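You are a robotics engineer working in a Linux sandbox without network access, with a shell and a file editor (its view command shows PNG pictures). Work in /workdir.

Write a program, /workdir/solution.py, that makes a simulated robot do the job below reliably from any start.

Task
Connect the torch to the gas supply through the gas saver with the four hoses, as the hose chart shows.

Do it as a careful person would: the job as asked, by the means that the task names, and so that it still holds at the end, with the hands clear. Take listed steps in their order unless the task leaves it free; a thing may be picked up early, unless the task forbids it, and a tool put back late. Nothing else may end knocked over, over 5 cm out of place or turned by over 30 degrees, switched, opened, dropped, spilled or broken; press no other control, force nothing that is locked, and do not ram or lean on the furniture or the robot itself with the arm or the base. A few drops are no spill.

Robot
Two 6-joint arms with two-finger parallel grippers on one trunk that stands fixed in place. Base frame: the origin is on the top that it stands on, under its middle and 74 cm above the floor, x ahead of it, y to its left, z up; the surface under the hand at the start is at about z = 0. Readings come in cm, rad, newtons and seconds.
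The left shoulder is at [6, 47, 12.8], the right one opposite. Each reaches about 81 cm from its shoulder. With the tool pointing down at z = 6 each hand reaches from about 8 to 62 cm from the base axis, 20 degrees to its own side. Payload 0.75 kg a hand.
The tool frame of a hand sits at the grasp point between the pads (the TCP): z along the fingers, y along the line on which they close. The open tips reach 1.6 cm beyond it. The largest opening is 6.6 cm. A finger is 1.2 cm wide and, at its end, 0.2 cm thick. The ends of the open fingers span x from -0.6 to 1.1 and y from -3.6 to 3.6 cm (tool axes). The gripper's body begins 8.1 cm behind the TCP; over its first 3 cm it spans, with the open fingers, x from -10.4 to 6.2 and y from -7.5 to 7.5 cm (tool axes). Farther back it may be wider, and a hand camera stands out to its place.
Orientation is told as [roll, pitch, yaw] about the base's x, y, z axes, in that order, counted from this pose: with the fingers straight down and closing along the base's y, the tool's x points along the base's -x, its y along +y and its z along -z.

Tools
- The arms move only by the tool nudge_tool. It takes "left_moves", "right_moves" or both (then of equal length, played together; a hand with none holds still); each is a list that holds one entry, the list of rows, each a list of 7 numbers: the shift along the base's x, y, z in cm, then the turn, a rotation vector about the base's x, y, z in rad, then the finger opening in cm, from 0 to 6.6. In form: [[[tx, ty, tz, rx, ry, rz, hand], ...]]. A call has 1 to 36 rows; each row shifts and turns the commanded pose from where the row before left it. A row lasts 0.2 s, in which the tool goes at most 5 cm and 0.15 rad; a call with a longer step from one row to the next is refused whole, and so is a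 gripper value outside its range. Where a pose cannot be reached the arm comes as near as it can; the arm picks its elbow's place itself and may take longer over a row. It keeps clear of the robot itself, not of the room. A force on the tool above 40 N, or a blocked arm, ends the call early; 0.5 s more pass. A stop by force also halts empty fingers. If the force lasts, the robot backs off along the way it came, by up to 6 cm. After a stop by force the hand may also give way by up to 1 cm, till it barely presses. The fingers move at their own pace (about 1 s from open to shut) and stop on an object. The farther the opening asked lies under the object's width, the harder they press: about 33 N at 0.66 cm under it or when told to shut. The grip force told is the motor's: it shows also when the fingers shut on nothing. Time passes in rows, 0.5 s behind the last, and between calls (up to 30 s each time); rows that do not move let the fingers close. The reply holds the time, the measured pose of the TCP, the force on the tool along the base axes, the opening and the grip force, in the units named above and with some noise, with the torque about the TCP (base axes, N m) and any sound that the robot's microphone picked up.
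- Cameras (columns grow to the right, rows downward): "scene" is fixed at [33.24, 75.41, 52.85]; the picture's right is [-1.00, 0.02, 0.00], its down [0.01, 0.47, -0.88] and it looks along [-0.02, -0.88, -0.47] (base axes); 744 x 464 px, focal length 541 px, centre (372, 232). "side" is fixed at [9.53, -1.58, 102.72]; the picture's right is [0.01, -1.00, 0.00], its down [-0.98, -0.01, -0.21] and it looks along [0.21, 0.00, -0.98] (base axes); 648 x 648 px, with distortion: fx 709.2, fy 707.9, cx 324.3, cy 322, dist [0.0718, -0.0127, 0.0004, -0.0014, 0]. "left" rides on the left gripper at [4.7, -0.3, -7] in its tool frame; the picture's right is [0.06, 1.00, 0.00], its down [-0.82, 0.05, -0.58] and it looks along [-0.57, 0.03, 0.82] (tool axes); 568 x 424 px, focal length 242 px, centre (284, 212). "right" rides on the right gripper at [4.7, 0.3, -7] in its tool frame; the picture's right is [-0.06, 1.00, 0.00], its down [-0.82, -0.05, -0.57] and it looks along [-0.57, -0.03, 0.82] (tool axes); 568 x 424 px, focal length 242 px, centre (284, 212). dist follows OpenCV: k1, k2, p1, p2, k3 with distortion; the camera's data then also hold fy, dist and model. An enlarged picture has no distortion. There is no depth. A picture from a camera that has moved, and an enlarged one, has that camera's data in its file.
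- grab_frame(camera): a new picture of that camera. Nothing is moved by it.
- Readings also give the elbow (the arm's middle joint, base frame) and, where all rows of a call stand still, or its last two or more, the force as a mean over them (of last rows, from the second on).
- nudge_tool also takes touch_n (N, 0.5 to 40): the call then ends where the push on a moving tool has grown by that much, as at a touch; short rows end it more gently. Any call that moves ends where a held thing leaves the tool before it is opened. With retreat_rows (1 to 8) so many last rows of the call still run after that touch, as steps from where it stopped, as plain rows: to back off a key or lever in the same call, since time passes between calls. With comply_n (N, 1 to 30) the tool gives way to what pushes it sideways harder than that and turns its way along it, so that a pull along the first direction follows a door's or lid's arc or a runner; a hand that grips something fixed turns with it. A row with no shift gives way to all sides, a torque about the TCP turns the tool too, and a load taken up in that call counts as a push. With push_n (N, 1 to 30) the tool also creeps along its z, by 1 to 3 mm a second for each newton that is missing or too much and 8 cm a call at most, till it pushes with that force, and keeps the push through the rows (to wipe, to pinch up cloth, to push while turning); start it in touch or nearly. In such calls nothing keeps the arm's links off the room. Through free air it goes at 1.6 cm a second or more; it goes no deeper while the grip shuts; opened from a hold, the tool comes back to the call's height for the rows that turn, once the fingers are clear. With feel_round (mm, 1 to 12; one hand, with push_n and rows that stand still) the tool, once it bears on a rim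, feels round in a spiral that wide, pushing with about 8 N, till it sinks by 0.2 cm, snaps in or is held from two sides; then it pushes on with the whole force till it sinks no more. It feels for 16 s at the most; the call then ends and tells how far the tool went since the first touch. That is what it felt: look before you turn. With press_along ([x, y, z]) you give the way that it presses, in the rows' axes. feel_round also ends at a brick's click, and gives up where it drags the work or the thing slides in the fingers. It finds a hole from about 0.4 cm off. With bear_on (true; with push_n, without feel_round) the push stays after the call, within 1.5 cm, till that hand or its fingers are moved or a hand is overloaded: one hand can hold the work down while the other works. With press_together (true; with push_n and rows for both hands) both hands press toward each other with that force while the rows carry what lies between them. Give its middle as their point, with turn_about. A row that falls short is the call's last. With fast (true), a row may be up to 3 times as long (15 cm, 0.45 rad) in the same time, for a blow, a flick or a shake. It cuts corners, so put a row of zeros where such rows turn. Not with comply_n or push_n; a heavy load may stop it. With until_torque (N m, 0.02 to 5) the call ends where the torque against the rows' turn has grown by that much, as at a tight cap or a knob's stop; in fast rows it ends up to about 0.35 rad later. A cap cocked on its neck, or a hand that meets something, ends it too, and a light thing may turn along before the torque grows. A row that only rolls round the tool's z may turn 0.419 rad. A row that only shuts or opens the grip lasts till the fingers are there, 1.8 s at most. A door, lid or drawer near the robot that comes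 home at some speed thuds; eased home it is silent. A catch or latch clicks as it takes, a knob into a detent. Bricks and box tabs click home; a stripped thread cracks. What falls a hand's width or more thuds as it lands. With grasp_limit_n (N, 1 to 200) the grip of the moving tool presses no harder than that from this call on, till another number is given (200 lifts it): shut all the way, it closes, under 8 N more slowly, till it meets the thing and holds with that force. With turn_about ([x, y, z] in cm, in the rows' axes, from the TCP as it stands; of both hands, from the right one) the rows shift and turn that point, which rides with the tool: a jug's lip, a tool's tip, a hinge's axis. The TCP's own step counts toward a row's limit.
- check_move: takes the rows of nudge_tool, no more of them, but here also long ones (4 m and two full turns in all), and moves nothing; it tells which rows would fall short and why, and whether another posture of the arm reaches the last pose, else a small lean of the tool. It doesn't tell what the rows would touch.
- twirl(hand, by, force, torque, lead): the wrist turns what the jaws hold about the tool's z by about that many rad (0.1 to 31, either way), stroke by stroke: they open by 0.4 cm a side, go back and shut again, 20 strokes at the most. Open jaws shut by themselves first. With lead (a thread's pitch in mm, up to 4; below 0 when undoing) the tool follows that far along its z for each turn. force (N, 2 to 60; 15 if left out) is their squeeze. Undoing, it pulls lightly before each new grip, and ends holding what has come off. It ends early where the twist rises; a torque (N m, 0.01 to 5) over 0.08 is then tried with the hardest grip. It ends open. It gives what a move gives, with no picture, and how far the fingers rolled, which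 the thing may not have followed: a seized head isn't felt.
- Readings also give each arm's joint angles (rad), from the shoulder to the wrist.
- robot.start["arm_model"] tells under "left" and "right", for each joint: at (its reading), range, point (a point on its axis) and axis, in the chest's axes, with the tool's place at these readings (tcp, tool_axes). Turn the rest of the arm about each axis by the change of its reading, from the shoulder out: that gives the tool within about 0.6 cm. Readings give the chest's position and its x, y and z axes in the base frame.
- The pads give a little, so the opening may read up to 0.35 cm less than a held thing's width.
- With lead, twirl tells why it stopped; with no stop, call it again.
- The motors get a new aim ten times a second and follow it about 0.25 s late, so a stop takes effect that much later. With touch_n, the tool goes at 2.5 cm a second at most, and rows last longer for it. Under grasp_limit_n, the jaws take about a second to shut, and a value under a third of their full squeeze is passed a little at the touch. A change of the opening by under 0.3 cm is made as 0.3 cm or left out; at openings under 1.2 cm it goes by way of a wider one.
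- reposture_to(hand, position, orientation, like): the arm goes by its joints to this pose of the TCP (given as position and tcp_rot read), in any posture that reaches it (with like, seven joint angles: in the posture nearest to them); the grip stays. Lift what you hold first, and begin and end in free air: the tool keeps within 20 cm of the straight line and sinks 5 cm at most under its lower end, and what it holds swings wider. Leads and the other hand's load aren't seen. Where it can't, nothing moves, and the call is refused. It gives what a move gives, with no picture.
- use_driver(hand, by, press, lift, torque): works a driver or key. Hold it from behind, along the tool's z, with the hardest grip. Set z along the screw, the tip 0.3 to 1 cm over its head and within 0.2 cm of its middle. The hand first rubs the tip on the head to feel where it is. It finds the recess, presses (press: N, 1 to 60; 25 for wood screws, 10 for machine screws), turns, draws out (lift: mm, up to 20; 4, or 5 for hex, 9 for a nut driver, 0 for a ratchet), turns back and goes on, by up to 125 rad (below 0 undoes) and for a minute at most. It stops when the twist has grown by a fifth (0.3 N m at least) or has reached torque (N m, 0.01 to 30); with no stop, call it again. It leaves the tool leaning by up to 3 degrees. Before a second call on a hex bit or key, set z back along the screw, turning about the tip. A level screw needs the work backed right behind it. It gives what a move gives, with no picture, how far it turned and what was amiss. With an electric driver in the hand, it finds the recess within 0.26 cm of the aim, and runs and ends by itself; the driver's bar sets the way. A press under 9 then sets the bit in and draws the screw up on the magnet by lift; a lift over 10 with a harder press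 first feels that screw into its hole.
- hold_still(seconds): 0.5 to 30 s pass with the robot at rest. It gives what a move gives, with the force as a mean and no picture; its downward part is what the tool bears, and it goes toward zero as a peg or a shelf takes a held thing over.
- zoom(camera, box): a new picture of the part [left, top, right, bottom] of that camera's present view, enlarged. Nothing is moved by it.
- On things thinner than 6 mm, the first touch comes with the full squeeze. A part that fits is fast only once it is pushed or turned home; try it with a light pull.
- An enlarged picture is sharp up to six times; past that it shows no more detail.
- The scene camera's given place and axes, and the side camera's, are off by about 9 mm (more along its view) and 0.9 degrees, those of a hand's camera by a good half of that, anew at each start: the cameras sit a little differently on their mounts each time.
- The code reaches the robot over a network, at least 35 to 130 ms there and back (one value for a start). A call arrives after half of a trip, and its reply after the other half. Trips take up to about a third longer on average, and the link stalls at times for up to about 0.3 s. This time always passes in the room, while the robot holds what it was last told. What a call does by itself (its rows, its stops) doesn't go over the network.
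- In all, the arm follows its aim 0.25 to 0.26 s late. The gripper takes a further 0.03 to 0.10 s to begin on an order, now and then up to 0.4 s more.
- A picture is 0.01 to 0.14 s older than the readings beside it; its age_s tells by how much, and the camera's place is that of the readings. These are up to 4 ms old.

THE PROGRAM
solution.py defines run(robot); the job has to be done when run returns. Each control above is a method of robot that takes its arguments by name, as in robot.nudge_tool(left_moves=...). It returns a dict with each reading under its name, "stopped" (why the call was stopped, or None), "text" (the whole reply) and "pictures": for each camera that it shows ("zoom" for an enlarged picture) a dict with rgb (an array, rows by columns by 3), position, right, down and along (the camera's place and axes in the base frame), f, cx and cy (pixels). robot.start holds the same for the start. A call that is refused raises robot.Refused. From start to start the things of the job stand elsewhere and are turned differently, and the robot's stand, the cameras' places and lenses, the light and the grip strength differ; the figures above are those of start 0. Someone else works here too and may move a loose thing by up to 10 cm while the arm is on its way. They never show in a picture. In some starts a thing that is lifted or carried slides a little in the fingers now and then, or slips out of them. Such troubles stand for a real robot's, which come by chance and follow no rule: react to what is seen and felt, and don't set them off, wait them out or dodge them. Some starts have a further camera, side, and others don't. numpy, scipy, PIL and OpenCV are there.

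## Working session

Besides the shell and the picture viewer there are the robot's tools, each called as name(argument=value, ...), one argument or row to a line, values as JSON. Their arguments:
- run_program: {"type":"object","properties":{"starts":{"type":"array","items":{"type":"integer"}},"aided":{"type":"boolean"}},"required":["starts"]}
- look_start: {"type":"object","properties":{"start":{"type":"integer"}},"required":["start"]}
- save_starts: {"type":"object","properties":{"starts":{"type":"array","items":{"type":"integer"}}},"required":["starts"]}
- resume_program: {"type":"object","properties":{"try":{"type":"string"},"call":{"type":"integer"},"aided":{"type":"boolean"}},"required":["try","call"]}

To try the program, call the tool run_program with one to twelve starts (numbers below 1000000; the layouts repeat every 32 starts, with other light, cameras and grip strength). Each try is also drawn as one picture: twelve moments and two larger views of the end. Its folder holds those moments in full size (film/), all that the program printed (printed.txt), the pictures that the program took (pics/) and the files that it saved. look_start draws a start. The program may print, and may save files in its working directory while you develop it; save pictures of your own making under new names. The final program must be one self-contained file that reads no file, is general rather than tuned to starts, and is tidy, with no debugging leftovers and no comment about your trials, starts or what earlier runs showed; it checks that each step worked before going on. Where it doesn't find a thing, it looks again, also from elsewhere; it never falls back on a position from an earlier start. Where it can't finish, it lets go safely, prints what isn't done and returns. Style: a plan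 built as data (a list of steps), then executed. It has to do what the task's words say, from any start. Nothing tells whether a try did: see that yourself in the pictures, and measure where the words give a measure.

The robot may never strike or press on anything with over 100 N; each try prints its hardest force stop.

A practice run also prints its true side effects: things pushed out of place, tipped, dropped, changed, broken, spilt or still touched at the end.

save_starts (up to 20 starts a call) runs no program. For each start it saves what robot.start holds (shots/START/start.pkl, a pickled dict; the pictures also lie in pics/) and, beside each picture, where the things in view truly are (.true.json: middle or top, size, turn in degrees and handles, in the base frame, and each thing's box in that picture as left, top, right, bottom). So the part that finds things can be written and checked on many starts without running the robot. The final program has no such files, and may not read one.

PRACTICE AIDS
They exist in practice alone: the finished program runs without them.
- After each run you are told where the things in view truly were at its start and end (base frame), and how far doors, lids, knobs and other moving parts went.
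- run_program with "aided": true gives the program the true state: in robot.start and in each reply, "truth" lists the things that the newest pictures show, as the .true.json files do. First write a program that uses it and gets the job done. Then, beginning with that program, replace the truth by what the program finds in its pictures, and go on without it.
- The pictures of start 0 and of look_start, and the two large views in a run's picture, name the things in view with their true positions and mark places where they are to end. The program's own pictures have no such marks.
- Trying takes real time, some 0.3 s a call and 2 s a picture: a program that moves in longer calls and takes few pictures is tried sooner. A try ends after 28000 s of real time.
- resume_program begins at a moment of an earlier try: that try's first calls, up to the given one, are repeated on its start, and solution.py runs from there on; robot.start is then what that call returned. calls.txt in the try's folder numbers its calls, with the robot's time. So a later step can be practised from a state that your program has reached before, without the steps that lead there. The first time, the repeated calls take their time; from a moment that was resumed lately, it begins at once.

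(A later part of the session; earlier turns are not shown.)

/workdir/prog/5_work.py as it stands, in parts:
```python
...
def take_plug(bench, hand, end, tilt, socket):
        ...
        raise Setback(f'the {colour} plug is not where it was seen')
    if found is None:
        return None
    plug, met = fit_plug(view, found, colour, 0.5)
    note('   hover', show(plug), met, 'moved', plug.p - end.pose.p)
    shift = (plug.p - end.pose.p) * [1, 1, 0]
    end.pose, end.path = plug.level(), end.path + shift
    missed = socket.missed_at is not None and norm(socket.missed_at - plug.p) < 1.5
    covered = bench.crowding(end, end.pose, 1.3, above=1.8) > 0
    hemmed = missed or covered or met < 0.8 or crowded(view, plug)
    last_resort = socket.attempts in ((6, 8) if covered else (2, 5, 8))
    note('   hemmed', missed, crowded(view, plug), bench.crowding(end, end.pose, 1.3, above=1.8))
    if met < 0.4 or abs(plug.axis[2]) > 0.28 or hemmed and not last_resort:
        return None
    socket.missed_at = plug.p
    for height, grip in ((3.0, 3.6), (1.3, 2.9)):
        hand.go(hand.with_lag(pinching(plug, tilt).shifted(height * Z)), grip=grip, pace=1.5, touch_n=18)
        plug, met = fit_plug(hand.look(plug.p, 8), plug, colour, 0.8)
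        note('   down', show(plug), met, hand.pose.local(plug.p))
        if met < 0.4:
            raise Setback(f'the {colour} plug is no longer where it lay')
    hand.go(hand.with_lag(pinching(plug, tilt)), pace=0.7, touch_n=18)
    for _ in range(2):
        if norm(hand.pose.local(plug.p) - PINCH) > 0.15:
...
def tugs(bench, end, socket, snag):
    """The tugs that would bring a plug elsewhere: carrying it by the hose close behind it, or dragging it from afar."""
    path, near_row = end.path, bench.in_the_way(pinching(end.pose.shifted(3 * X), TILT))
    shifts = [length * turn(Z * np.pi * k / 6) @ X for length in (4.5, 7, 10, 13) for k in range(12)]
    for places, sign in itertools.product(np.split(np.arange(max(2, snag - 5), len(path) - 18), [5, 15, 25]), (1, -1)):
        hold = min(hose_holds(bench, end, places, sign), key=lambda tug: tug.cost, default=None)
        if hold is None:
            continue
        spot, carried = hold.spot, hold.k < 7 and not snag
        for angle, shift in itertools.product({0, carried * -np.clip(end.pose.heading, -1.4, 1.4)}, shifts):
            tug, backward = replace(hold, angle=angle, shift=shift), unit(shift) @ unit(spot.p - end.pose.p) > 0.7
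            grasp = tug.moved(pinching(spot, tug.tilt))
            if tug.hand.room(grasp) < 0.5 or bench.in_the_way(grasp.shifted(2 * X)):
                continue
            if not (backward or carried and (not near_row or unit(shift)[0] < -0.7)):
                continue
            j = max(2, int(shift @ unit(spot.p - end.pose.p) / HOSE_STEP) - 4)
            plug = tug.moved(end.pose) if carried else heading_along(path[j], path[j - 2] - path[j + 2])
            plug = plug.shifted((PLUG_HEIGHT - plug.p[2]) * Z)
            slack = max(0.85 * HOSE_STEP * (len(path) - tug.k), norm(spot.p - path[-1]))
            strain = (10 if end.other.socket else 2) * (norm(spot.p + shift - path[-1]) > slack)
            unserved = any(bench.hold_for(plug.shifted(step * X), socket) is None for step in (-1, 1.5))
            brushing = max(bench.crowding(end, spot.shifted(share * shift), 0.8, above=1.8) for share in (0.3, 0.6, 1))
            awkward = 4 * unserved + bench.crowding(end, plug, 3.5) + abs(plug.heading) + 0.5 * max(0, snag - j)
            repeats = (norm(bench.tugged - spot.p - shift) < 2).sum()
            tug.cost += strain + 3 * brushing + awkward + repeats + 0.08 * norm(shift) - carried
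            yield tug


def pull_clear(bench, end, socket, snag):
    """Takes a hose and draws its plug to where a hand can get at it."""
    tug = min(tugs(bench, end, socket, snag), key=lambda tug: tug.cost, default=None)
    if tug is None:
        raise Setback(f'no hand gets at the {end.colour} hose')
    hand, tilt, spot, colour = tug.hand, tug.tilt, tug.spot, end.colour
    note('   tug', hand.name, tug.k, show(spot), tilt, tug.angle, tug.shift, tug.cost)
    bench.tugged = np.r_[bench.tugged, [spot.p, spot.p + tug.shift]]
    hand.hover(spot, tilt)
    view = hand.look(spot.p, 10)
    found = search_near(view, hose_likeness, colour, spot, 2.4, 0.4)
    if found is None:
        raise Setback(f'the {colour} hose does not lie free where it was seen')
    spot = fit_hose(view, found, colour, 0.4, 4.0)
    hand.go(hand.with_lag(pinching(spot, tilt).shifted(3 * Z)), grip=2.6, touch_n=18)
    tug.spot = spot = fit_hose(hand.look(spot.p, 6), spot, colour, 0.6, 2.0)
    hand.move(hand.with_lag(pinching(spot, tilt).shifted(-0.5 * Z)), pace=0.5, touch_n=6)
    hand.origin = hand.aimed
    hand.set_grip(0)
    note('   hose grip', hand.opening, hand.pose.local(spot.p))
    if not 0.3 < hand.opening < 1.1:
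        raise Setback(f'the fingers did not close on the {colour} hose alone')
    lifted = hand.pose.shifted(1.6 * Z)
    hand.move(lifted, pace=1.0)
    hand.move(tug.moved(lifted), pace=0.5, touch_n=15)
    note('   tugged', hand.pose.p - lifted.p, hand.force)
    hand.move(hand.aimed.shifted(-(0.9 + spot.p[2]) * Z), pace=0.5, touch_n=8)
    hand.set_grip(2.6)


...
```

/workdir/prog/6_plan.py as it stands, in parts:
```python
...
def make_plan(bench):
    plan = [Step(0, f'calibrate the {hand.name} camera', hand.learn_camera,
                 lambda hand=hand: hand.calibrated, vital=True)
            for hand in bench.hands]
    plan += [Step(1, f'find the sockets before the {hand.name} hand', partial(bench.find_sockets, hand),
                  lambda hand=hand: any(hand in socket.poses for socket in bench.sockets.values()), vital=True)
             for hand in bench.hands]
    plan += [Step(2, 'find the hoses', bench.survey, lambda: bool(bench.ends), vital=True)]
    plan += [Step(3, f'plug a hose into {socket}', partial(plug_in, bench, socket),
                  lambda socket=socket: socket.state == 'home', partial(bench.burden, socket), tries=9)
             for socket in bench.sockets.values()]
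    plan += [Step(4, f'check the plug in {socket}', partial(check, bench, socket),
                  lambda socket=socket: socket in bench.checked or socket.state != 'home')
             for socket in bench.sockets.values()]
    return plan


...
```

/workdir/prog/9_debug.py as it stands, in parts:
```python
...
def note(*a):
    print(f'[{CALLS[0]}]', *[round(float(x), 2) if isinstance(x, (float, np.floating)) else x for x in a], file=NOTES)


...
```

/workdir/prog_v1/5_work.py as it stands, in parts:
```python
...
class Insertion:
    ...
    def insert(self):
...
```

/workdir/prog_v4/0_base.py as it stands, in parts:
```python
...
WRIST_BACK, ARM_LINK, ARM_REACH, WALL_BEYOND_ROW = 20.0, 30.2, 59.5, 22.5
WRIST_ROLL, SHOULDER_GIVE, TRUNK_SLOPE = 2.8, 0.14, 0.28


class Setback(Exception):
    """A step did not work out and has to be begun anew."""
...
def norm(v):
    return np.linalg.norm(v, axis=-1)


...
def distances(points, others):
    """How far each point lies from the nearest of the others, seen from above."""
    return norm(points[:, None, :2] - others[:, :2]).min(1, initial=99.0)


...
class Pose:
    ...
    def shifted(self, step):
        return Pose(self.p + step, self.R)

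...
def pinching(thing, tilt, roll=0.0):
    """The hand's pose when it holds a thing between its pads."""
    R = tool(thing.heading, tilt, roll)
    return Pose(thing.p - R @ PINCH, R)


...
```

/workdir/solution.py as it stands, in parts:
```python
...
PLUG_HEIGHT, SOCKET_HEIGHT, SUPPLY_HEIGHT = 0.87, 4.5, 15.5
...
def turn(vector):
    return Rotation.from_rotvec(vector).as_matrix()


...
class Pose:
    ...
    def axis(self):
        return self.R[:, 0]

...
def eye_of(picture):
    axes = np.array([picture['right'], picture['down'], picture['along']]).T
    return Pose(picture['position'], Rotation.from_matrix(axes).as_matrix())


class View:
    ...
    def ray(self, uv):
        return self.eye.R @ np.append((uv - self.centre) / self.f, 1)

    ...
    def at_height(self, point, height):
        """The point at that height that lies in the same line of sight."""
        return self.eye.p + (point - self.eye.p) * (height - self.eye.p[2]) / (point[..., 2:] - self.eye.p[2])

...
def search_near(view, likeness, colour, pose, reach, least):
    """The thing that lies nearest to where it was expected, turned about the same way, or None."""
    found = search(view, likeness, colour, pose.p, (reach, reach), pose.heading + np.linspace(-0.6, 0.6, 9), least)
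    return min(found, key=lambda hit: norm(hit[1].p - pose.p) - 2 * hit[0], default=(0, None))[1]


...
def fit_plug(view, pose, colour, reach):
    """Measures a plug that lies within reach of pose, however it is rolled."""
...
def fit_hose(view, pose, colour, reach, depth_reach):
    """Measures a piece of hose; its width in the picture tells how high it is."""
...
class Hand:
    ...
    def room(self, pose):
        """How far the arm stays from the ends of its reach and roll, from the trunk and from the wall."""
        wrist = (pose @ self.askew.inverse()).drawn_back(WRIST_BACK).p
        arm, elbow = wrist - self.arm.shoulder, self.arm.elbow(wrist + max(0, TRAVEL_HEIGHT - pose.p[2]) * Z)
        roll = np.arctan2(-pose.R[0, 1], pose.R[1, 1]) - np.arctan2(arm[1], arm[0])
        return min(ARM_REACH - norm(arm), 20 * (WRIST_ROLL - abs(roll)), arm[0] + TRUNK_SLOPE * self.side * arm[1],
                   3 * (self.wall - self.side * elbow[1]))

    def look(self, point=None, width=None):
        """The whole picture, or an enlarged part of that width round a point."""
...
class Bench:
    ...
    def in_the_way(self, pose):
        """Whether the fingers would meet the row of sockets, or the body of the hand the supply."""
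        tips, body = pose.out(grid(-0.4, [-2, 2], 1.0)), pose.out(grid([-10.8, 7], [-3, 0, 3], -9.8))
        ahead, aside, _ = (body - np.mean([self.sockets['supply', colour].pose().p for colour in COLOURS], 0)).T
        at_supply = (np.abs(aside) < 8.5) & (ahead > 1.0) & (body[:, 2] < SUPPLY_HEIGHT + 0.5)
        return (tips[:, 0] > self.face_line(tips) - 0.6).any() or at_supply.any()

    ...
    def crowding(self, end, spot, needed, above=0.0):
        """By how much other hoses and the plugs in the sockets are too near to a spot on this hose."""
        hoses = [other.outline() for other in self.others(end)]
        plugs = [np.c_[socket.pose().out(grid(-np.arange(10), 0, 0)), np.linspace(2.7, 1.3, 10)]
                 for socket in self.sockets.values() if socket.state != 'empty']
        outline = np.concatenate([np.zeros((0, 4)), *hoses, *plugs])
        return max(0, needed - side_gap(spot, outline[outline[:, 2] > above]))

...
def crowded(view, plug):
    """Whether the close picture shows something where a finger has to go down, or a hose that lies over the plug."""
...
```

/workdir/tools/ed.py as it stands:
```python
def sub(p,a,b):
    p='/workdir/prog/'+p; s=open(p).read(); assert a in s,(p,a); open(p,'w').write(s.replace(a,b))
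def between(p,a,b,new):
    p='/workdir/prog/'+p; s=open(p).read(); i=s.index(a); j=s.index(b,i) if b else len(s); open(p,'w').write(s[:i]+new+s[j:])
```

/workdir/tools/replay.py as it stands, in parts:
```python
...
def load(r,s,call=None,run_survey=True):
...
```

View /workdir/v/a.jpg

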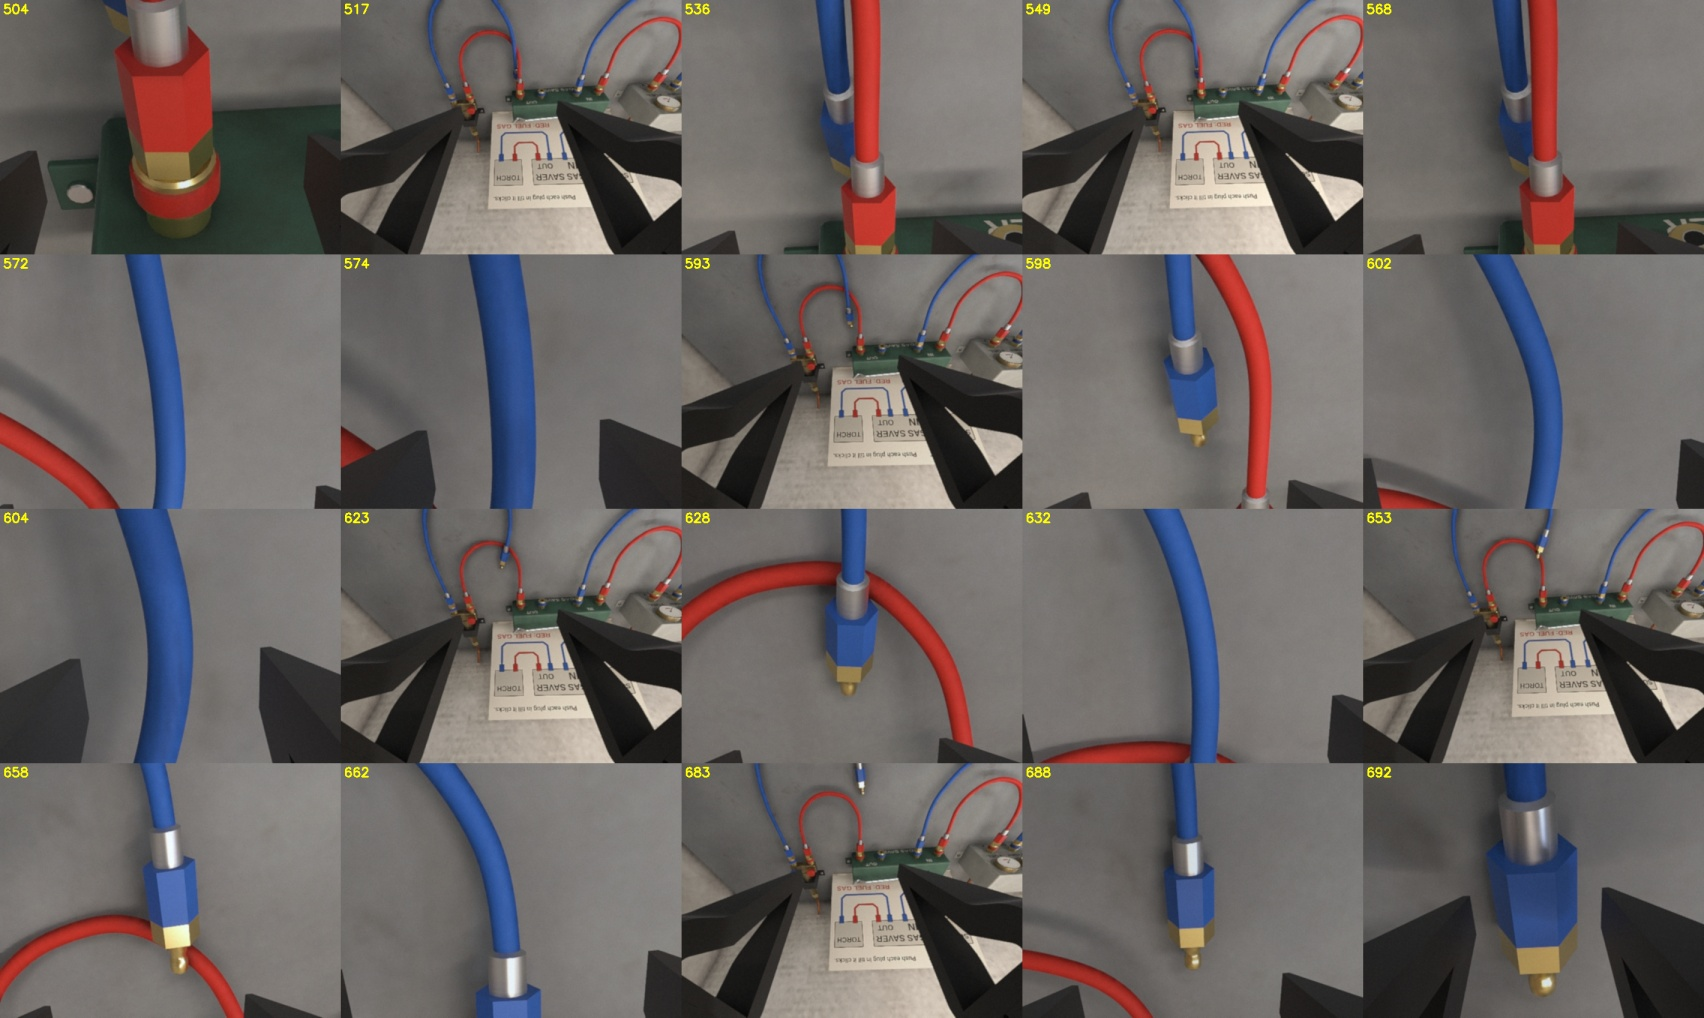

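```bash
cd /workdir && cat > tools/t9.py <<'E'
import sys,os,json,glob
os.chdir('/tmp'); sys.path.insert(0,'/workdir')
from solution import *
from PIL import Image
np.set_printoptions(precision=2,suppress=True)
def pic(f):
    p=json.load(open(f[:-4]+'.json')); p['rgb']=np.array(Image.open(f).convert('RGB')); return p
for d,n,hand,col in [('030_start17000',595,'left','blue'),('030_start21954',651,'right','blue'),('030_start21954',682,'right','blue'),('030_start21954',713,'right','blue'),('030_start21954',744,'right','blue'),('029_start12296',585,'left','blue'),('029_start12296',619,'left','blue')]:
    D='/workdir/runs/'+d+'/pics/'
    first=sorted(glob.glob(D+f'0*_{hand}.png'))[1]
    bal=130/np.median(pic(first)['rgb'][:140].reshape(-1,3),0)
    p=pic(D+f'{n}_zoom.png'); v=View(p,eye_of(p),bal)
    c=v.at_height(v.eye.p+v.ray(np.array([284,212.])),PLUG_HEIGHT)
    right=v.eye.R[:,0]; h=np.arctan2(right[1],right[0])-np.pi/2
    found=search_near(v,plug_likeness,col,Pose(c,turn(Z*h)),2.6,0.25)
    if found is None: print(d,n,'none'); continue
    plug,met=fit_plug(v,found,col,0.5)
    print(d,n,'eye',v.eye.p,'seed',found.p,'plug',plug.p,'heading',round(plug.heading,2),'pitch',round(plug.axis[2],2),'met',round(met,2),'crowded',crowded(v,plug))
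    for z in (2.5,4,5.5):
      for pitch in (0,0.35,0.7):
        s=Pose(v.at_height(found.p,z),found.R@turn(Y*pitch)); plug,met=fit_plug(v,s,col,0.5)
        print('      ',z,pitch,plug.p,round(plug.heading,2),round(plug.axis[2],2),round(met,2),crowded(v,plug))
E
python tools/t9.py
```

```text
030_start17000 595 eye [29.53 16.05 17.51] seed [34.44  7.49  0.87] plug [34.14  7.97  1.82] heading -1.04 pitch -0.29 met 0.94 crowded False
       2.5 0 [34.14  7.97  1.82] -1.04 -0.29 0.94 False
       2.5 0.35 [34.14  7.97  1.82] -1.04 -0.29 0.94 False
       2.5 0.7 [34.14  7.97  1.83] -1.04 -0.29 0.94 False
       4 0 [34.14  7.97  1.82] -1.04 -0.29 0.94 False
       4 0.35 [34.14  7.97  1.82] -1.04 -0.29 0.94 False
       4 0.7 [34.14  7.97  1.83] -1.04 -0.29 0.94 False
       5.5 0 [33.79  8.56  2.79] -1.0 0.11 0.44 True
       5.5 0.35 [34.14  7.97  1.82] -1.04 -0.29 0.94 False
       5.5 0.7 [34.07  8.07  2.07] -1.04 -0.36 0.78 False
030_start21954 651 eye [ 21.28 -14.76  17.4 ] seed [ 31.22 -14.79   0.87] plug [ 31.01 -14.85   1.29] heading 0.02 pitch -0.22 met 0.81 crowded False
       2.5 0 [ 31.01 -14.85   1.29] 0.02 -0.22 0.81 False
       2.5 0.35 [ 31.01 -14.85   1.29] 0.02 -0.22 0.81 False
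       2.5 0.7 [ 31.22 -14.8    1.28] -0.02 -0.54 0.62 False
       4 0 [ 31.01 -14.85   1.29] 0.02 -0.22 0.81 False
       4 0.35 [ 31.01 -14.85   1.29] 0.02 -0.22 0.81 False
       4 0.7 [ 31.01 -14.83   1.42] 0.02 -0.4 0.65 False
       5.5 0 [ 31.01 -14.85   1.29] 0.02 -0.22 0.8 False
       5.5 0.35 [ 31.01 -14.85   1.29] 0.02 -0.22 0.81 False
       5.5 0.7 [ 30.89 -14.82   1.74] 0.04 -0.54 0.58 False
030_start21954 682 eye [ 17.98 -13.67  17.38] seed [ 27.4  -15.92   0.87] plug [ 27.23 -15.92   1.18] heading -0.37 pitch -0.22 met 0.98 crowded False
       2.5 0 [ 27.23 -15.92   1.18] -0.37 -0.22 0.98 False
       2.5 0.35 [ 27.23 -15.92   1.18] -0.37 -0.22 0.98 False
       2.5 0.7 [ 27.22 -15.91   1.2 ] -0.37 -0.22 0.98 False
       4 0 [ 27.05 -15.85   1.26] -0.4 -0.08 0.6 False
       4 0.35 [ 27.23 -15.92   1.18] -0.37 -0.22 0.98 False
       4 0.7 [ 27.22 -15.92   1.18] -0.37 -0.22 0.98 False
       5.5 0 [ 25.12 -15.53   4.25] -0.42 0.06 0.33 True
       5.5 0.35 [ 27.23 -15.92   1.18] -0.37 -0.22 0.98 False
       5.5 0.7 [ 26.45 -15.72   2.63] -0.35 -0.47 0.57 False
030_start21954 713 eye [16.63 -7.93 17.17] seed [ 25.37 -12.32   0.87] plug [ 24.91 -12.11   1.53] heading -0.49 pitch 0.18 met 0.91 crowded False
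       2.5 0 [ 24.91 -12.11   1.53] -0.49 0.18 0.91 False
       2.5 0.35 [ 23.98 -11.61   3.13] -0.46 -0.29 0.49 False
       2.5 0.7 [ 24.29 -11.77   3.08] -0.43 -0.6 0.49 False
       4 0 [ 24.91 -12.11   1.53] -0.49 0.18 0.91 False
       4 0.35 [ 23.99 -11.62   3.13] -0.46 -0.31 0.49 False
       4 0.7 [ 24.29 -11.77   3.07] -0.43 -0.6 0.49 False
       5.5 0 [ 24.91 -12.11   1.53] -0.49 0.18 0.91 False
       5.5 0.35 [ 24.2  -11.73   3.25] -0.46 -0.29 0.53 False
       5.5 0.7 [ 22.25 -11.     6.71] -0.42 -0.65 0.35 False
030_start21954 744 eye [ 12.92 -12.76  18.28] seed [ 21.48 -11.72   0.87] plug [ 21.52 -11.62   0.8 ] heading 0.07 pitch -0.0 met 1.0 crowded False
       2.5 0 [ 21.52 -11.62   0.8 ] 0.07 -0.0 1.0 False
       2.5 0.35 [ 21.51 -11.62   0.81] 0.07 -0.0 1.0 False
       2.5 0.7 [ 20.68 -11.72   2.66] 0.13 -0.6 0.55 False
       4 0 [ 21.52 -11.62   0.8 ] 0.07 -0.0 1.0 False
       4 0.35 [ 21.51 -11.62   0.81] 0.07 -0.0 1.0 False
       4 0.7 [ 20.64 -11.72   2.75] 0.13 -0.59 0.56 False
       5.5 0 [ 21.52 -11.62   0.8 ] 0.07 -0.0 1.0 False
       5.5 0.35 [ 21.51 -11.62   0.81] 0.07 -0.0 1.0 False
       5.5 0.7 [ 20.59 -11.76   2.85] 0.06 -0.6 0.53 False
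029_start12296 585 eye [24.26 12.44 17.42] seed [32.92 11.97  0.87] plug [32.49 11.89  1.17] heading -0.0 pitch -0.03 met 0.81 crowded True
       2.5 0 [32.49 11.89  1.17] -0.0 -0.03 0.81 True
       2.5 0.35 [32.48 11.89  1.18] -0.0 -0.03 0.81 True
       2.5 0.7 [31.51 11.96  3.19] 0.02 -0.63 0.46 True
       4 0 [32.49 11.89  1.17] -0.0 -0.03 0.81 True
       4 0.35 [32.48 11.89  1.18] -0.0 -0.03 0.81 True
       4 0.7 [31.51 11.96  3.2 ] 0.02 -0.63 0.47 True
       5.5 0 [32.49 11.89  1.17] -0.0 -0.03 0.81 True
       5.5 0.35 [32.48 11.89  1.18] -0.0 -0.03 0.81 True
       5.5 0.7 [31.23 11.95  3.79] 0.02 -0.65 0.44 True
029_start12296 619 eye [25.1  12.64 17.52] seed [33.07 12.02  0.87] plug [32.78 11.95  1.19] heading 0.09 pitch -0.03 met 0.89 crowded True
       2.5 0 [32.78 11.95  1.19] 0.09 -0.03 0.89 True
       2.5 0.35 [32.78 11.95  1.19] 0.09 -0.03 0.89 True
       2.5 0.7 [31.95 12.05  3.09] 0.07 -0.64 0.51 True
       4 0 [32.78 11.95  1.19] 0.09 -0.03 0.89 True
       4 0.35 [32.78 11.95  1.19] 0.09 -0.03 0.89 True
       4 0.7 [31.94 12.05  3.11] 0.07 -0.64 0.5 True
       5.5 0 [32.78 11.95  1.19] 0.09 -0.03 0.89 True
       5.5 0.35 [32.78 11.95  1.19] 0.09 -0.03 0.89 True
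       5.5 0.7 [31.94 12.05  3.12] 0.07 -0.64 0.51 True
```

```bash
cd /workdir/tools && python - <<'E'
from ed import *
between('5_work.py',"    covered = bench.crowding(end, end.pose, 1.3, above=1.8) > 0","    socket.missed_at = plug.p\n","""    slope = np.arcsin(plug.axis[2])
    propped, tilt = abs(slope) > 0.12, tilt + slope - np.clip(slope, -0.12, 0.12)
    covered = not propped and bench.crowding(end, end.pose, 1.3, above=1.8) > 0
    hemmed = missed or covered or met < 0.7 + 0.1 * (not propped) or crowded(view, plug)
    last_resort = socket.attempts in range(5 if covered else 2, PLUG_TRIES, 3)
    note('   hemmed', missed, covered, crowded(view, plug), slope, hand.room(pinching(plug, tilt)))
    if met < 0.4 or abs(slope) > 0.5 or hand.room(pinching(plug, tilt)) < -2.5 or hemmed and not last_resort:
        return None
""")
sub('5_work.py',"met < 0.7 + 0.1 * (not propped) or","met < 0.75 or")
sub('0_base.py',"WRIST_ROLL, SHOULDER_GIVE, TRUNK_SLOPE = 2.8, 0.14, 0.28\n","WRIST_ROLL, SHOULDER_GIVE, TRUNK_SLOPE = 2.8, 0.14, 0.28\nPLUG_TRIES = 12\n")
sub('6_plan.py',"tries=9)","tries=PLUG_TRIES)")
sub('5_work.py',"""            repeats = (norm(bench.tugged - spot.p - shift) < 2).sum()
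            tug.cost += strain + 3 * brushing + awkward + repeats + 0.08 * norm(shift) - carried
""","""            repeats = (norm(bench.tugged - spot.p - shift) < 2).sum()
            curling = max(0, 9 - distances(path[tug.k + 22:], (spot.p + shift)[None]).min(initial=9))
            tug.cost += strain + 3 * brushing + awkward + repeats + 0.4 * curling + 0.08 * norm(shift) - carried
""")
sub('5_work.py',"""    view = hand.look(spot.p, 10)
    found = search_near(view, hose_likeness, colour, spot, 2.4, 0.4)
    if found is None:
        raise Setback(f'the {colour} hose does not lie free where it was seen')
    spot = fit_hose(view, found, colour, 0.4, 4.0)
""","""    for width, reach in ((10, 2.4), (18, 5.0)):
        view = hand.look(spot.p, width)
        found = search_near(view, hose_likeness, colour, spot, reach, 0.4)
        if found:
            break
    else:
        raise Setback(f'the {colour} hose does not lie free where it was seen')
    spot = fit_hose(view, found, colour, 0.4, 4.0)
    if bench.in_the_way(pinching(spot, tilt).shifted(-0.5 * X)):
        raise Setback(f'the {colour} hose lies too near the sockets there')
""")
E
cd .. && ./build.sh && sed -n '/^def take_plug/,/^    for height/p' solution.py; python -c "print([l+32*k for l,k in zip([8,8,8,8,8,2,2,2,3,0,12,26],range(900,1900,31))])"
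```

```text
1483 solution.py
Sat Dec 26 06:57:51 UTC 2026
def take_plug(bench, hand, end, tilt, socket):
    """Takes a plug by its hexagon and lifts it clear. Gives its pose in the hand, or None where it is hemmed in."""
    plug, colour = end.pose, end.colour
    hand.hover(plug, tilt)
    view = hand.look(plug.p, 14)
    found = search_near(view, plug_likeness, colour, plug, 2.6, 0.25)
    if found is None and socket.attempts % 2 == 0:
        raise Setback(f'the {colour} plug is not where it was seen')
    if found is None:
        return None
    plug, met = fit_plug(view, found, colour, 0.5)
    note('   hover', show(plug), met, 'moved', plug.p - end.pose.p)
    shift = (plug.p - end.pose.p) * [1, 1, 0]
    end.pose, end.path = plug.level(), end.path + shift
    missed = socket.missed_at is not None and norm(socket.missed_at - plug.p) < 1.5
    slope = np.arcsin(plug.axis[2])
    propped, tilt = abs(slope) > 0.12, tilt + slope - np.clip(slope, -0.12, 0.12)
    covered = not propped and bench.crowding(end, end.pose, 1.3, above=1.8) > 0
    hemmed = missed or covered or met < 0.75 or crowded(view, plug)
    last_resort = socket.attempts in range(5 if covered else 2, PLUG_TRIES, 3)
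    note('   hemmed', missed, covered, crowded(view, plug), slope, hand.room(pinching(plug, tilt)))
    if met < 0.4 or abs(slope) > 0.5 or hand.room(pinching(plug, tilt)) < -2.5 or hemmed and not last_resort:
        return None
    socket.missed_at = plug.p
    for height, grip in ((3.0, 3.6), (1.3, 2.9)):
[28808, 29800, 30792, 31784, 32776, 33762, 34754, 35746, 36739, 37728, 38732, 39738]
```

```bash
cd /workdir/tools && python - <<'E'
from ed import *
sub('5_work.py',"met < 0.75 or","met < (0.7 if propped else 0.8) or")
sub('5_work.py',"np.clip(slope, -0.12, 0.12)","np.clip(slope, -0.08, 0.08)")
E
cd .. && ./build.sh
```

```text
1483 solution.py
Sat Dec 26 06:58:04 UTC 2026
```

run_program(
  starts=[17000,28808,29800,30792,31784,21954,33762,34754,36739,37728],
)

```text
start 17000: the program ran to its end; ended at 1106 s after 750 calls; force stops 0; side effects: none; picture: runs/031_start17000/film.png
truly, at the start (base frame, cm): blue hose middle [24.8, 19.7, 0.7]; blue hose plug middle [40.0, 30.3, 0.9], turned -98.0 degrees; blue hose plug middle [34.1, 3.5, 0.9], turned -106.0 degrees; red hose middle [22.7, 15.5, 0.8]; red hose plug middle [30.5, 24.5, 0.9], turned -76.0 degrees; red hose plug middle [32.9, 10.8, 0.9], turned -74.0 degrees; blue hose middle [22.7, -23.8, 0.5]; blue hose plug middle [32.6, -8.9, 0.9], turned -79.0 degrees; blue hose plug middle [37.4, -34.0, 0.9], turned -79.0 degrees; red hose middle [29.5, -16.3, 1.3]; red hose plug middle [40.0, -9.8, 0.9], turned -100.0 degrees; red hose plug middle [37.5, -24.1, 0.9], turned -100.0 degrees; hose chart middle [61.2, -7.5, 14.8], turned -89.0 degrees; scrap tray middle [28.0, 49.0, 1.5], turned -90.0 degrees
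truly, at the end (base frame, cm): blue hose middle [30.0, 16.3, 2.2]; blue hose plug middle [42.3, 29.5, 4.5], turned -90.0 degrees; blue hose plug middle [42.2, 3.0, 4.4], turned -91.0 degrees; red hose middle [33.1, 16.5, 3.6]; red hose plug middle [42.3, 23.5, 4.5], turned -90.0 degrees; red hose plug middle [42.2, 9.0, 4.5], turned -91.0 degrees; blue hose middle [30.0, -19.8, 2.3]; blue hose plug middle [42.3, -7.0, 4.5], turned -89.0 degrees; blue hose plug middle [42.3, -32.5, 4.5], turned -90.0 degrees; red hose middle [33.1, -21.2, 4.5]; red hose plug middle [42.3, -13.0, 4.5], turned -90.0 degrees; red hose plug middle [42.3, -27.5, 4.5], turned -90.0 degrees; scrap tray middle [28.0, 49.0, 1.5], turned -90.0 degrees; hose chart middle [61.2, -7.5, 14.8], turned -89.0 degrees
Could not yet plug a hose into the blue socket of the supply: its plug had to be drawn clear first.
Could not yet plug a hose into the red socket of the gas saver IN: the red plug is not where it was seen.
Could not yet plug a hose into the red socket of the gas saver IN: the left hand did not get to its place.
Could not yet plug a hose into the red socket of the gas saver IN: its plug had to be drawn clear first.
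Could not yet plug a hose into the red socket of the gas saver IN: the left hand did not get to its place.
Could not yet plug a hose into the red socket of the gas saver IN: the red plug is not where it was seen.
Could not yet plug a hose into the red socket of the gas saver IN: the left hand did not get to its place.
Could not yet plug a hose into the red socket of the gas saver IN: the red hose is not clear to see.
Could not yet plug a hose into the red socket of the gas saver IN: the red hose is not clear to see.
The four hoses are connected and all plugs are latched.

start 28808: the program ran to its end; ended at 1061 s after 708 calls; force stops 0; side effects: none; picture: runs/031_start28808/film.png
truly, at the start (base frame, cm): blue hose middle [24.8, 19.7, 0.7]; blue hose plug middle [40.0, 30.3, 0.9], turned -98.0 degrees; blue hose plug middle [34.1, 3.5, 0.9], turned -106.0 degrees; red hose middle [22.7, 15.5, 0.8]; red hose plug middle [30.5, 24.5, 0.9], turned -76.0 degrees; red hose plug middle [32.9, 10.8, 0.9], turned -74.0 degrees; blue hose middle [22.7, -23.8, 0.5]; blue hose plug middle [32.6, -8.9, 0.9], turned -79.0 degrees; blue hose plug middle [37.5, -33.9, 0.9], turned -79.0 degrees; red hose middle [29.5, -16.3, 1.3]; red hose plug middle [40.0, -9.8, 0.9], turned -100.0 degrees; red hose plug middle [37.5, -24.1, 0.9], turned -100.0 degrees; hose chart middle [61.2, -7.5, 14.8], turned -89.0 degrees
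truly, at the end (base frame, cm): blue hose middle [31.1, 13.6, 3.2]; blue hose plug middle [42.3, 29.5, 4.5], turned -90.0 degrees; blue hose plug middle [42.2, 3.0, 4.5], turned -90.0 degrees; red hose middle [33.0, 16.2, 3.2]; red hose plug middle [42.2, 23.5, 4.5], turned -89.0 degrees; red hose plug middle [42.3, 9.1, 4.5], turned -91.0 degrees; blue hose middle [30.0, -19.8, 2.3]; blue hose plug middle [42.2, -7.0, 4.5], turned -89.0 degrees; blue hose plug middle [42.3, -32.5, 4.5], turned -90.0 degrees; red hose middle [33.1, -21.1, 4.7]; red hose plug middle [42.3, -13.0, 4.5], turned -90.0 degrees; red hose plug middle [42.3, -27.5, 4.5], turned -90.0 degrees; scrap tray middle [28.0, 49.0, 1.5], turned -90.0 degrees; hose chart middle [61.2, -7.5, 14.8], turned -89.0 degrees
Could not yet plug a hose into the blue socket of the supply: its plug had to be drawn clear first.
Could not yet plug a hose into the red socket of the gas saver IN: the red plug is not where it was seen.
Could not yet plug a hose into the red socket of the gas saver IN: its plug had to be drawn clear first.
Could not yet plug a hose into the red socket of the gas saver IN: its plug had to be drawn clear first.
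Could not yet plug a hose into the red socket of the gas saver IN: the left hand did not get to its place.
Could not yet plug a hose into the red socket of the gas saver IN: the red hose is not clear to see.
The four hoses are connected and all plugs are latched.

start 29800: the program ran to its end; ended at 1103 s after 749 calls; force stops 0; side effects: none; picture: runs/031_start29800/film.png
truly, at the start (base frame, cm): blue hose middle [24.8, 19.7, 0.7]; blue hose plug middle [40.0, 30.3, 0.9], turned -98.0 degrees; blue hose plug middle [34.1, 3.5, 0.9], turned -106.0 degrees; red hose middle [22.7, 15.5, 0.8]; red hose plug middle [30.5, 24.5, 0.9], turned -76.0 degrees; red hose plug middle [32.9, 10.8, 0.9], turned -74.0 degrees; blue hose middle [22.7, -23.8, 0.5]; blue hose plug middle [32.6, -8.9, 0.9], turned -79.0 degrees; blue hose plug middle [37.4, -34.0, 0.9], turned -79.0 degrees; red hose middle [29.5, -16.3, 1.3]; red hose plug middle [40.0, -9.8, 0.9], turned -100.0 degrees; red hose plug middle [37.5, -24.1, 0.9], turned -100.0 degrees; hose chart middle [61.2, -7.5, 14.8], turned -89.0 degrees
truly, at the end (base frame, cm): blue hose middle [31.0, 13.6, 3.0]; blue hose plug middle [42.3, 29.5, 4.5], turned -90.0 degrees; blue hose plug middle [42.2, 3.0, 4.5], turned -90.0 degrees; red hose middle [33.0, 16.5, 3.2]; red hose plug middle [42.1, 23.5, 4.5], turned -90.0 degrees; red hose plug middle [42.2, 9.1, 4.5], turned -91.0 degrees; blue hose middle [30.0, -19.8, 2.3]; blue hose plug middle [42.3, -7.0, 4.5], turned -89.0 degrees; blue hose plug middle [42.2, -32.5, 4.5], turned -90.0 degrees; red hose middle [33.1, -21.1, 4.6]; red hose plug middle [42.3, -13.0, 4.5], turned -90.0 degrees; red hose plug middle [42.3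, -27.5, 4.5], turned -90.0 degrees; scrap tray middle [28.0, 49.0, 1.5], turned -90.0 degrees; brown diaphragm middle [36.0, 60.0, 0.9], turned -90.0 degrees; hose chart middle [61.2, -7.5, 14.8], turned -89.0 degrees
Could not yet plug a hose into the blue socket of the supply: its plug had to be drawn clear first.
Could not yet plug a hose into the red socket of the gas saver IN: the red plug is not where it was seen.
Could not yet plug a hose into the red socket of the gas saver IN: its plug had to be drawn clear first.
Could not yet plug a hose into the red socket of the gas saver IN: the red hose is not seen.
Could not yet plug a hose into the red socket of the gas saver IN: the red hose is not clear to see.
Could not yet plug a hose into the red socket of the gas saver IN: its plug had to be drawn clear first.
The four hoses are connected and all plugs are latched.

start 30792: the program ran to its end; ended at 1009 s after 689 calls; force stops 0; side effects: none; picture: runs/031_start30792/film.png
truly, at the start (base frame, cm): blue hose middle [24.8, 19.7, 0.7]; blue hose plug middle [40.0, 30.3, 0.9], turned -98.0 degrees; blue hose plug middle [34.1, 3.5, 0.9], turned -106.0 degrees; red hose middle [22.7, 15.5, 0.8]; red hose plug middle [30.5, 24.5, 0.9], turned -76.0 degrees; red hose plug middle [32.9, 10.8, 0.9], turned -74.0 degrees; blue hose middle [22.7, -23.8, 0.5]; blue hose plug middle [32.6, -8.9, 0.9], turned -79.0 degrees; blue hose plug middle [37.5, -33.9, 0.9], turned -79.0 degrees; red hose middle [29.5, -16.3, 1.3]; red hose plug middle [40.0, -9.8, 0.9], turned -100.0 degrees; red hose plug middle [37.5, -24.1, 0.9], turned -100.0 degrees; hose chart middle [61.2, -7.5, 14.8], turned -89.0 degrees
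truly, at the end (base frame, cm): blue hose middle [30.0, 16.3, 2.2]; blue hose plug middle [42.3, 29.5, 4.5], turned -90.0 degrees; blue hose plug middle [42.2, 3.0, 4.5], turned -90.0 degrees; red hose middle [33.1, 16.5, 3.5]; red hose plug middle [42.3, 23.5, 4.5], turned -91.0 degrees; red hose plug middle [42.2, 9.1, 4.5], turned -91.0 degrees; blue hose middle [30.0, -19.8, 2.3]; blue hose plug middle [42.2, -7.0, 4.5], turned -89.0 degrees; blue hose plug middle [42.2, -32.5, 4.5], turned -90.0 degrees; red hose middle [33.1, -21.0, 4.6]; red hose plug middle [42.3, -13.0, 4.5], turned -90.0 degrees; red hose plug middle [42.3, -27.5, 4.5], turned -90.0 degrees; scrap tray middle [28.0, 49.0, 1.5], turned -90.0 degrees; hose chart middle [61.2, -7.5, 14.8], turned -89.0 degrees
Could not yet plug a hose into the blue socket of the supply: its plug had to be drawn clear first.
Could not yet plug a hose into the red socket of the gas saver IN: the red plug is not where it was seen.
Could not yet plug a hose into the red socket of the gas saver IN: the left hand did not get to its place.
Could not yet plug a hose into the red socket of the gas saver IN: the left hand did not get to its place.
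Could not yet plug a hose into the red socket of the gas saver IN: its plug had to be drawn clear first.
Could not yet plug a hose into the red socket of the gas saver IN: its plug had to be drawn clear first.
The four hoses are connected and all plugs are latched.

start 31784: the program ran to its end; ended at 1018 s after 682 calls; force stops 0; side effects: none; picture: runs/031_start31784/film.png
truly, at the start (base frame, cm): blue hose middle [24.8, 19.7, 0.7]; blue hose plug middle [40.0, 30.3, 0.9], turned -98.0 degrees; blue hose plug middle [34.1, 3.5, 0.9], turned -106.0 degrees; red hose middle [22.7, 15.5, 0.8]; red hose plug middle [30.5, 24.5, 0.9], turned -76.0 degrees; red hose plug middle [32.9, 10.8, 0.9], turned -74.0 degrees; blue hose middle [22.7, -23.8, 0.5]; blue hose plug middle [32.6, -8.9, 0.9], turned -79.0 degrees; blue hose plug middle [37.4, -34.0, 0.9], turned -79.0 degrees; red hose middle [29.5, -16.3, 1.3]; red hose plug middle [40.0, -9.8, 0.9], turned -100.0 degrees; red hose plug middle [37.5, -24.1, 0.9], turned -100.0 degrees; hose chart middle [61.2, -7.5, 14.8], turned -89.0 degrees
truly, at the end (base frame, cm): blue hose middle [31.1, 13.9, 3.2]; blue hose plug middle [42.3, 29.5, 4.5], turned -90.0 degrees; blue hose plug middle [42.2, 3.0, 4.5], turned -90.0 degrees; red hose middle [33.0, 16.3, 3.2]; red hose plug middle [42.3, 23.5, 4.5], turned -89.0 degrees; red hose plug middle [42.3, 9.0, 4.5], turned -91.0 degrees; blue hose middle [30.0, -19.8, 2.3]; blue hose plug middle [42.2, -7.0, 4.5], turned -89.0 degrees; blue hose plug middle [42.3, -32.5, 4.5], turned -90.0 degrees; red hose middle [33.1, -21.2, 4.5]; red hose plug middle [42.3, -13.0, 4.5], turned -90.0 degrees; red hose plug middle [42.3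, -27.5, 4.5], turned -90.0 degrees; scrap tray middle [28.0, 49.0, 1.5], turned -90.0 degrees; hose chart middle [61.2, -7.5, 14.8], turned -89.0 degrees
Could not yet plug a hose into the blue socket of the supply: its plug had to be drawn clear first.
Could not yet plug a hose into the red socket of the gas saver IN: the red plug is not where it was seen.
Could not yet plug a hose into the red socket of the gas saver IN: its plug had to be drawn clear first.
Could not yet plug a hose into the red socket of the gas saver IN: its plug had to be drawn clear first.
The four hoses are connected and all plugs are latched.

start 21954: the program ran to its end; ended at 956 s after 656 calls; force stops 0; side effects: none; picture: runs/031_start21954/film.png
truly, at the start (base frame, cm): blue hose middle [22.6, 16.0, 0.5]; blue hose plug middle [36.0, 28.5, 0.9], turned -94.0 degrees; blue hose plug middle [34.2, 2.0, 0.9], turned -93.0 degrees; red hose middle [20.1, 15.6, 1.1]; red hose plug middle [26.9, 24.7, 0.9], turned -73.0 degrees; red hose plug middle [30.5, 14.2, 0.9], turned -57.0 degrees; blue hose middle [17.3, -22.3, 0.7]; blue hose plug middle [28.0, -7.5, 0.9], turned -78.0 degrees; blue hose plug middle [31.3, -32.8, 0.9], turned -80.0 degrees; red hose middle [20.2, -12.2, 0.5]; red hose plug middle [28.6, -4.2, 0.9], turned -84.0 degrees; red hose plug middle [30.3, -17.9, 0.9], turned -81.0 degrees; hose chart middle [55.2, -2.1, 14.8], turned -92.0 degrees
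truly, at the end (base frame, cm): blue hose middle [25.0, 16.2, 2.3]; blue hose plug middle [37.3, 29.5, 4.5], turned -90.0 degrees; blue hose plug middle [37.2, 3.0, 4.5], turned -91.0 degrees; red hose middle [28.1, 16.2, 3.6]; red hose plug middle [37.3, 23.5, 4.5], turned -90.0 degrees; red hose plug middle [37.3, 9.0, 4.5], turned -90.0 degrees; blue hose middle [25.1, -19.7, 2.2]; blue hose plug middle [37.3, -7.0, 4.5], turned -90.0 degrees; blue hose plug middle [37.3, -32.5, 4.5], turned -90.0 degrees; red hose middle [28.1, -20.2, 3.1]; red hose plug middle [37.2, -13.0, 4.4], turned -90.0 degrees; red hose plug middle [37.3, -27.5, 4.5], turned -90.0 degrees; scrap tray middle [23.0, 49.0, 1.5], turned -90.0 degrees; brown diaphragm middle [31.0, 60.0, 0.9], turned -90.0 degrees; hose chart middle [55.2, -2.1, 14.8], turned -92.0 degrees; new diaphragm middle [14.0, 60.0, 0.9], turned -90.0 degrees
Could not yet plug a hose into the red socket of the supply: its plug had to be drawn clear first.
Could not yet plug a hose into the blue socket of the supply: its plug had to be drawn clear first.
Could not yet plug a hose into the blue socket of the gas saver OUT: its plug had to be drawn clear first.
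The four hoses are connected and all plugs are latched.

start 33762: the program ran to its end; ended at 994 s after 649 calls; force stops 0; side effects: none; picture: runs/031_start33762/film.png
truly, at the start (base frame, cm): blue hose middle [22.6, 16.0, 0.5]; blue hose plug middle [36.0, 28.5, 0.9], turned -94.0 degrees; blue hose plug middle [34.2, 2.0, 0.9], turned -93.0 degrees; red hose middle [20.1, 15.6, 1.1]; red hose plug middle [26.9, 24.7, 0.9], turned -73.0 degrees; red hose plug middle [30.5, 14.2, 0.9], turned -57.0 degrees; blue hose middle [17.3, -22.3, 0.7]; blue hose plug middle [28.0, -7.5, 0.9], turned -78.0 degrees; blue hose plug middle [31.3, -32.8, 0.9], turned -80.0 degrees; red hose middle [20.2, -12.2, 0.5]; red hose plug middle [28.6, -4.2, 0.9], turned -84.0 degrees; red hose plug middle [30.3, -17.9, 0.9], turned -81.0 degrees; hose chart middle [55.2, -2.1, 14.8], turned -92.0 degrees
truly, at the end (base frame, cm): blue hose middle [25.0, 16.2, 2.3]; blue hose plug middle [37.3, 29.5, 4.5], turned -90.0 degrees; blue hose plug middle [37.2, 3.0, 4.5], turned -91.0 degrees; red hose middle [28.1, 16.4, 3.6]; red hose plug middle [37.3, 23.5, 4.5], turned -90.0 degrees; red hose plug middle [37.3, 9.0, 4.5], turned -90.0 degrees; blue hose middle [25.1, -19.8, 2.3]; blue hose plug middle [37.3, -7.0, 4.5], turned -89.0 degrees; blue hose plug middle [37.3, -32.5, 4.5], turned -90.0 degrees; red hose middle [28.1, -20.2, 3.1]; red hose plug middle [37.2, -13.0, 4.4], turned -90.0 degrees; red hose plug middle [37.3, -27.5, 4.5], turned -90.0 degrees; scrap tray middle [23.0, 49.0, 1.5], turned -90.0 degrees; brown diaphragm middle [31.0, 60.0, 0.9], turned -90.0 degrees; hose chart middle [55.2, -2.1, 14.8], turned -92.0 degrees
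Could not yet plug a hose into the blue socket of the supply: its plug had to be drawn clear first.
Could not yet plug a hose into the blue socket of the gas saver OUT: the right hand did not get to its place.
Could not yet plug a hose into the blue socket of the gas saver OUT: its plug had to be drawn clear first.
The four hoses are connected and all plugs are latched.

start 34754: the program ran to its end; ended at 943 s after 669 calls; force stops 0; side effects: none; picture: runs/031_start34754/film.png
truly, at the start (base frame, cm): blue hose middle [22.6, 16.0, 0.5]; blue hose plug middle [35.9, 28.5, 0.9], turned -94.0 degrees; blue hose plug middle [34.2, 2.0, 0.9], turned -93.0 degrees; red hose middle [20.1, 15.6, 1.1]; red hose plug middle [26.9, 24.7, 0.9], turned -73.0 degrees; red hose plug middle [30.5, 14.2, 0.9], turned -57.0 degrees; blue hose middle [17.3, -22.3, 0.7]; blue hose plug middle [28.0, -7.5, 0.9], turned -78.0 degrees; blue hose plug middle [31.3, -32.7, 0.9], turned -80.0 degrees; red hose middle [20.2, -12.2, 0.5]; red hose plug middle [28.6, -4.2, 0.9], turned -84.0 degrees; red hose plug middle [30.3, -17.9, 0.9], turned -81.0 degrees; hose chart middle [55.2, -2.1, 14.8], turned -92.0 degrees
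truly, at the end (base frame, cm): blue hose middle [25.0, 16.3, 2.3]; blue hose plug middle [37.3, 29.5, 4.5], turned -90.0 degrees; blue hose plug middle [37.3, 3.0, 4.5], turned -91.0 degrees; red hose middle [28.0, 16.4, 3.8]; red hose plug middle [37.3, 23.5, 4.5], turned -90.0 degrees; red hose plug middle [37.3, 9.1, 4.5], turned -91.0 degrees; blue hose middle [25.0, -19.8, 2.3]; blue hose plug middle [37.3, -7.0, 4.5], turned -89.0 degrees; blue hose plug middle [37.3, -32.5, 4.5], turned -90.0 degrees; red hose middle [28.3, -20.3, 2.8]; red hose plug middle [37.2, -13.0, 4.4], turned -90.0 degrees; red hose plug middle [37.3, -27.5, 4.5], turned -90.0 degrees; scrap tray middle [23.0, 49.0, 1.5], turned -90.0 degrees; hose chart middle [55.2, -2.1, 14.8], turned -92.0 degrees
Could not yet plug a hose into the blue socket of the supply: its plug had to be drawn clear first.
Could not yet plug a hose into the blue socket of the gas saver OUT: the blue plug is not where it was seen.
Could not yet plug a hose into the blue socket of the gas saver OUT: its plug had to be drawn clear first.
The four hoses are connected and all plugs are latched.

start 36739: the program ran to its end; ended at 1026 s after 693 calls; force stops 0; side effects: none; picture: runs/031_start36739/film.png
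truly, at the start (base frame, cm): blue hose middle [20.3, 10.5, 0.7]; blue hose plug middle [30.4, 26.2, 0.9], turned -76.0 degrees; blue hose plug middle [34.8, -0.2, 0.9], turned -78.0 degrees; red hose middle [30.3, 19.4, 0.5]; red hose plug middle [39.9, 27.5, 0.9], turned -94.0 degrees; red hose plug middle [39.0, 13.1, 0.9], turned -94.0 degrees; blue hose middle [27.3, -4.4, 0.5]; blue hose plug middle [42.4, 5.2, 0.9], turned -103.0 degrees; blue hose plug middle [36.6, -19.7, 0.9], turned -103.0 degrees; red hose middle [38.6, -25.6, 0.5]; red hose plug middle [49.9, -20.3, 0.9], turned -108.0 degrees; red hose plug middle [45.5, -34.1, 0.9], turned -108.0 degrees; hose chart middle [65.8, -0.3, 14.8], turned -93.0 degrees; scrap tray middle [33.0, 49.0, 1.5], turned -90.0 degrees
truly, at the end (base frame, cm): blue hose middle [35.0, 16.3, 2.3]; blue hose plug middle [47.3, 29.5, 4.5], turned -90.0 degrees; blue hose plug middle [47.3, 3.1, 4.5], turned -91.0 degrees; red hose middle [38.2, 14.9, 3.6]; red hose plug middle [47.3, 23.5, 4.5], turned -90.0 degrees; red hose plug middle [47.3, 9.0, 4.5], turned -90.0 degrees; blue hose middle [35.0, -19.8, 2.3]; blue hose plug middle [47.2, -7.0, 4.5], turned -89.0 degrees; blue hose plug middle [47.3, -32.5, 4.5], turned -90.0 degrees; red hose middle [38.2, -21.5, 3.6]; red hose plug middle [47.3, -13.0, 4.5], turned -89.0 degrees; red hose plug middle [47.3, -27.5, 4.5], turned -90.0 degrees; scrap tray middle [33.0, 49.0, 1.5], turned -90.0 degrees; new diaphragm middle [24.0, 60.0, 0.9], turned -90.0 degrees; brown diaphragm middle [41.0, 60.0, 0.9], turned -90.0 degrees
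Could not yet plug a hose into the blue socket of the gas saver OUT: its plug had to be drawn clear first.
Could not yet plug a hose into the red socket of the gas saver OUT: its plug had to be drawn clear first.
Could not yet plug a hose into the blue socket of the torch: its plug had to be drawn clear first.
Could not yet plug a hose into the blue socket of the gas saver OUT: its plug had to be drawn clear first.
The four hoses are connected and all plugs are latched.

start 37728: the program ran to its end; ended at 861 s after 593 calls; force stops 0; side effects: none; picture: runs/031_start37728/film.png
truly, at the start (base frame, cm): blue hose middle [17.5, 11.0, 0.5]; blue hose plug middle [26.2, 27.0, 0.9], turned -75.0 degrees; blue hose plug middle [33.0, 1.4, 0.9], turned -75.0 degrees; red hose middle [31.1, 18.5, 0.5]; red hose plug middle [39.6, 26.6, 0.9], turned -85.0 degrees; red hose plug middle [41.0, 12.2, 0.9], turned -85.0 degrees; blue hose middle [23.9, -25.8, 0.7]; blue hose plug middle [30.7, -8.9, 0.9], turned -63.0 degrees; blue hose plug middle [40.0, -32.1, 0.9], turned -64.0 degrees; red hose middle [18.7, -11.9, 0.5]; red hose plug middle [27.6, -3.3, 0.9], turned -79.0 degrees; red hose plug middle [28.1, -17.6, 0.9], turned -78.0 degrees; hose chart middle [61.2, -5.8, 14.8], turned -89.0 degrees
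truly, at the end (base frame, cm): blue hose middle [30.0, 16.3, 2.3]; blue hose plug middle [42.3, 29.5, 4.5], turned -90.0 degrees; blue hose plug middle [42.3, 3.0, 4.5], turned -91.0 degrees; red hose middle [33.0, 16.4, 3.7]; red hose plug middle [42.3, 23.5, 4.5], turned -91.0 degrees; red hose plug middle [42.3, 9.0, 4.5], turned -91.0 degrees; blue hose middle [31.5, -19.6, 3.0]; blue hose plug middle [42.3, -7.0, 4.5], turned -91.0 degrees; blue hose plug middle [42.3, -32.5, 4.5], turned -90.0 degrees; red hose middle [33.0, -20.4, 3.2]; red hose plug middle [42.3, -13.1, 4.5], turned -89.0 degrees; red hose plug middle [42.3, -27.5, 4.5], turned -90.0 degrees; scrap tray middle [28.0, 49.0, 1.5], turned -90.0 degrees; brown diaphragm middle [36.0, 60.0, 0.9], turned -90.0 degrees
Could not yet plug a hose into the red socket of the supply: its plug had to be drawn clear first.
The four hoses are connected and all plugs are latched.
```

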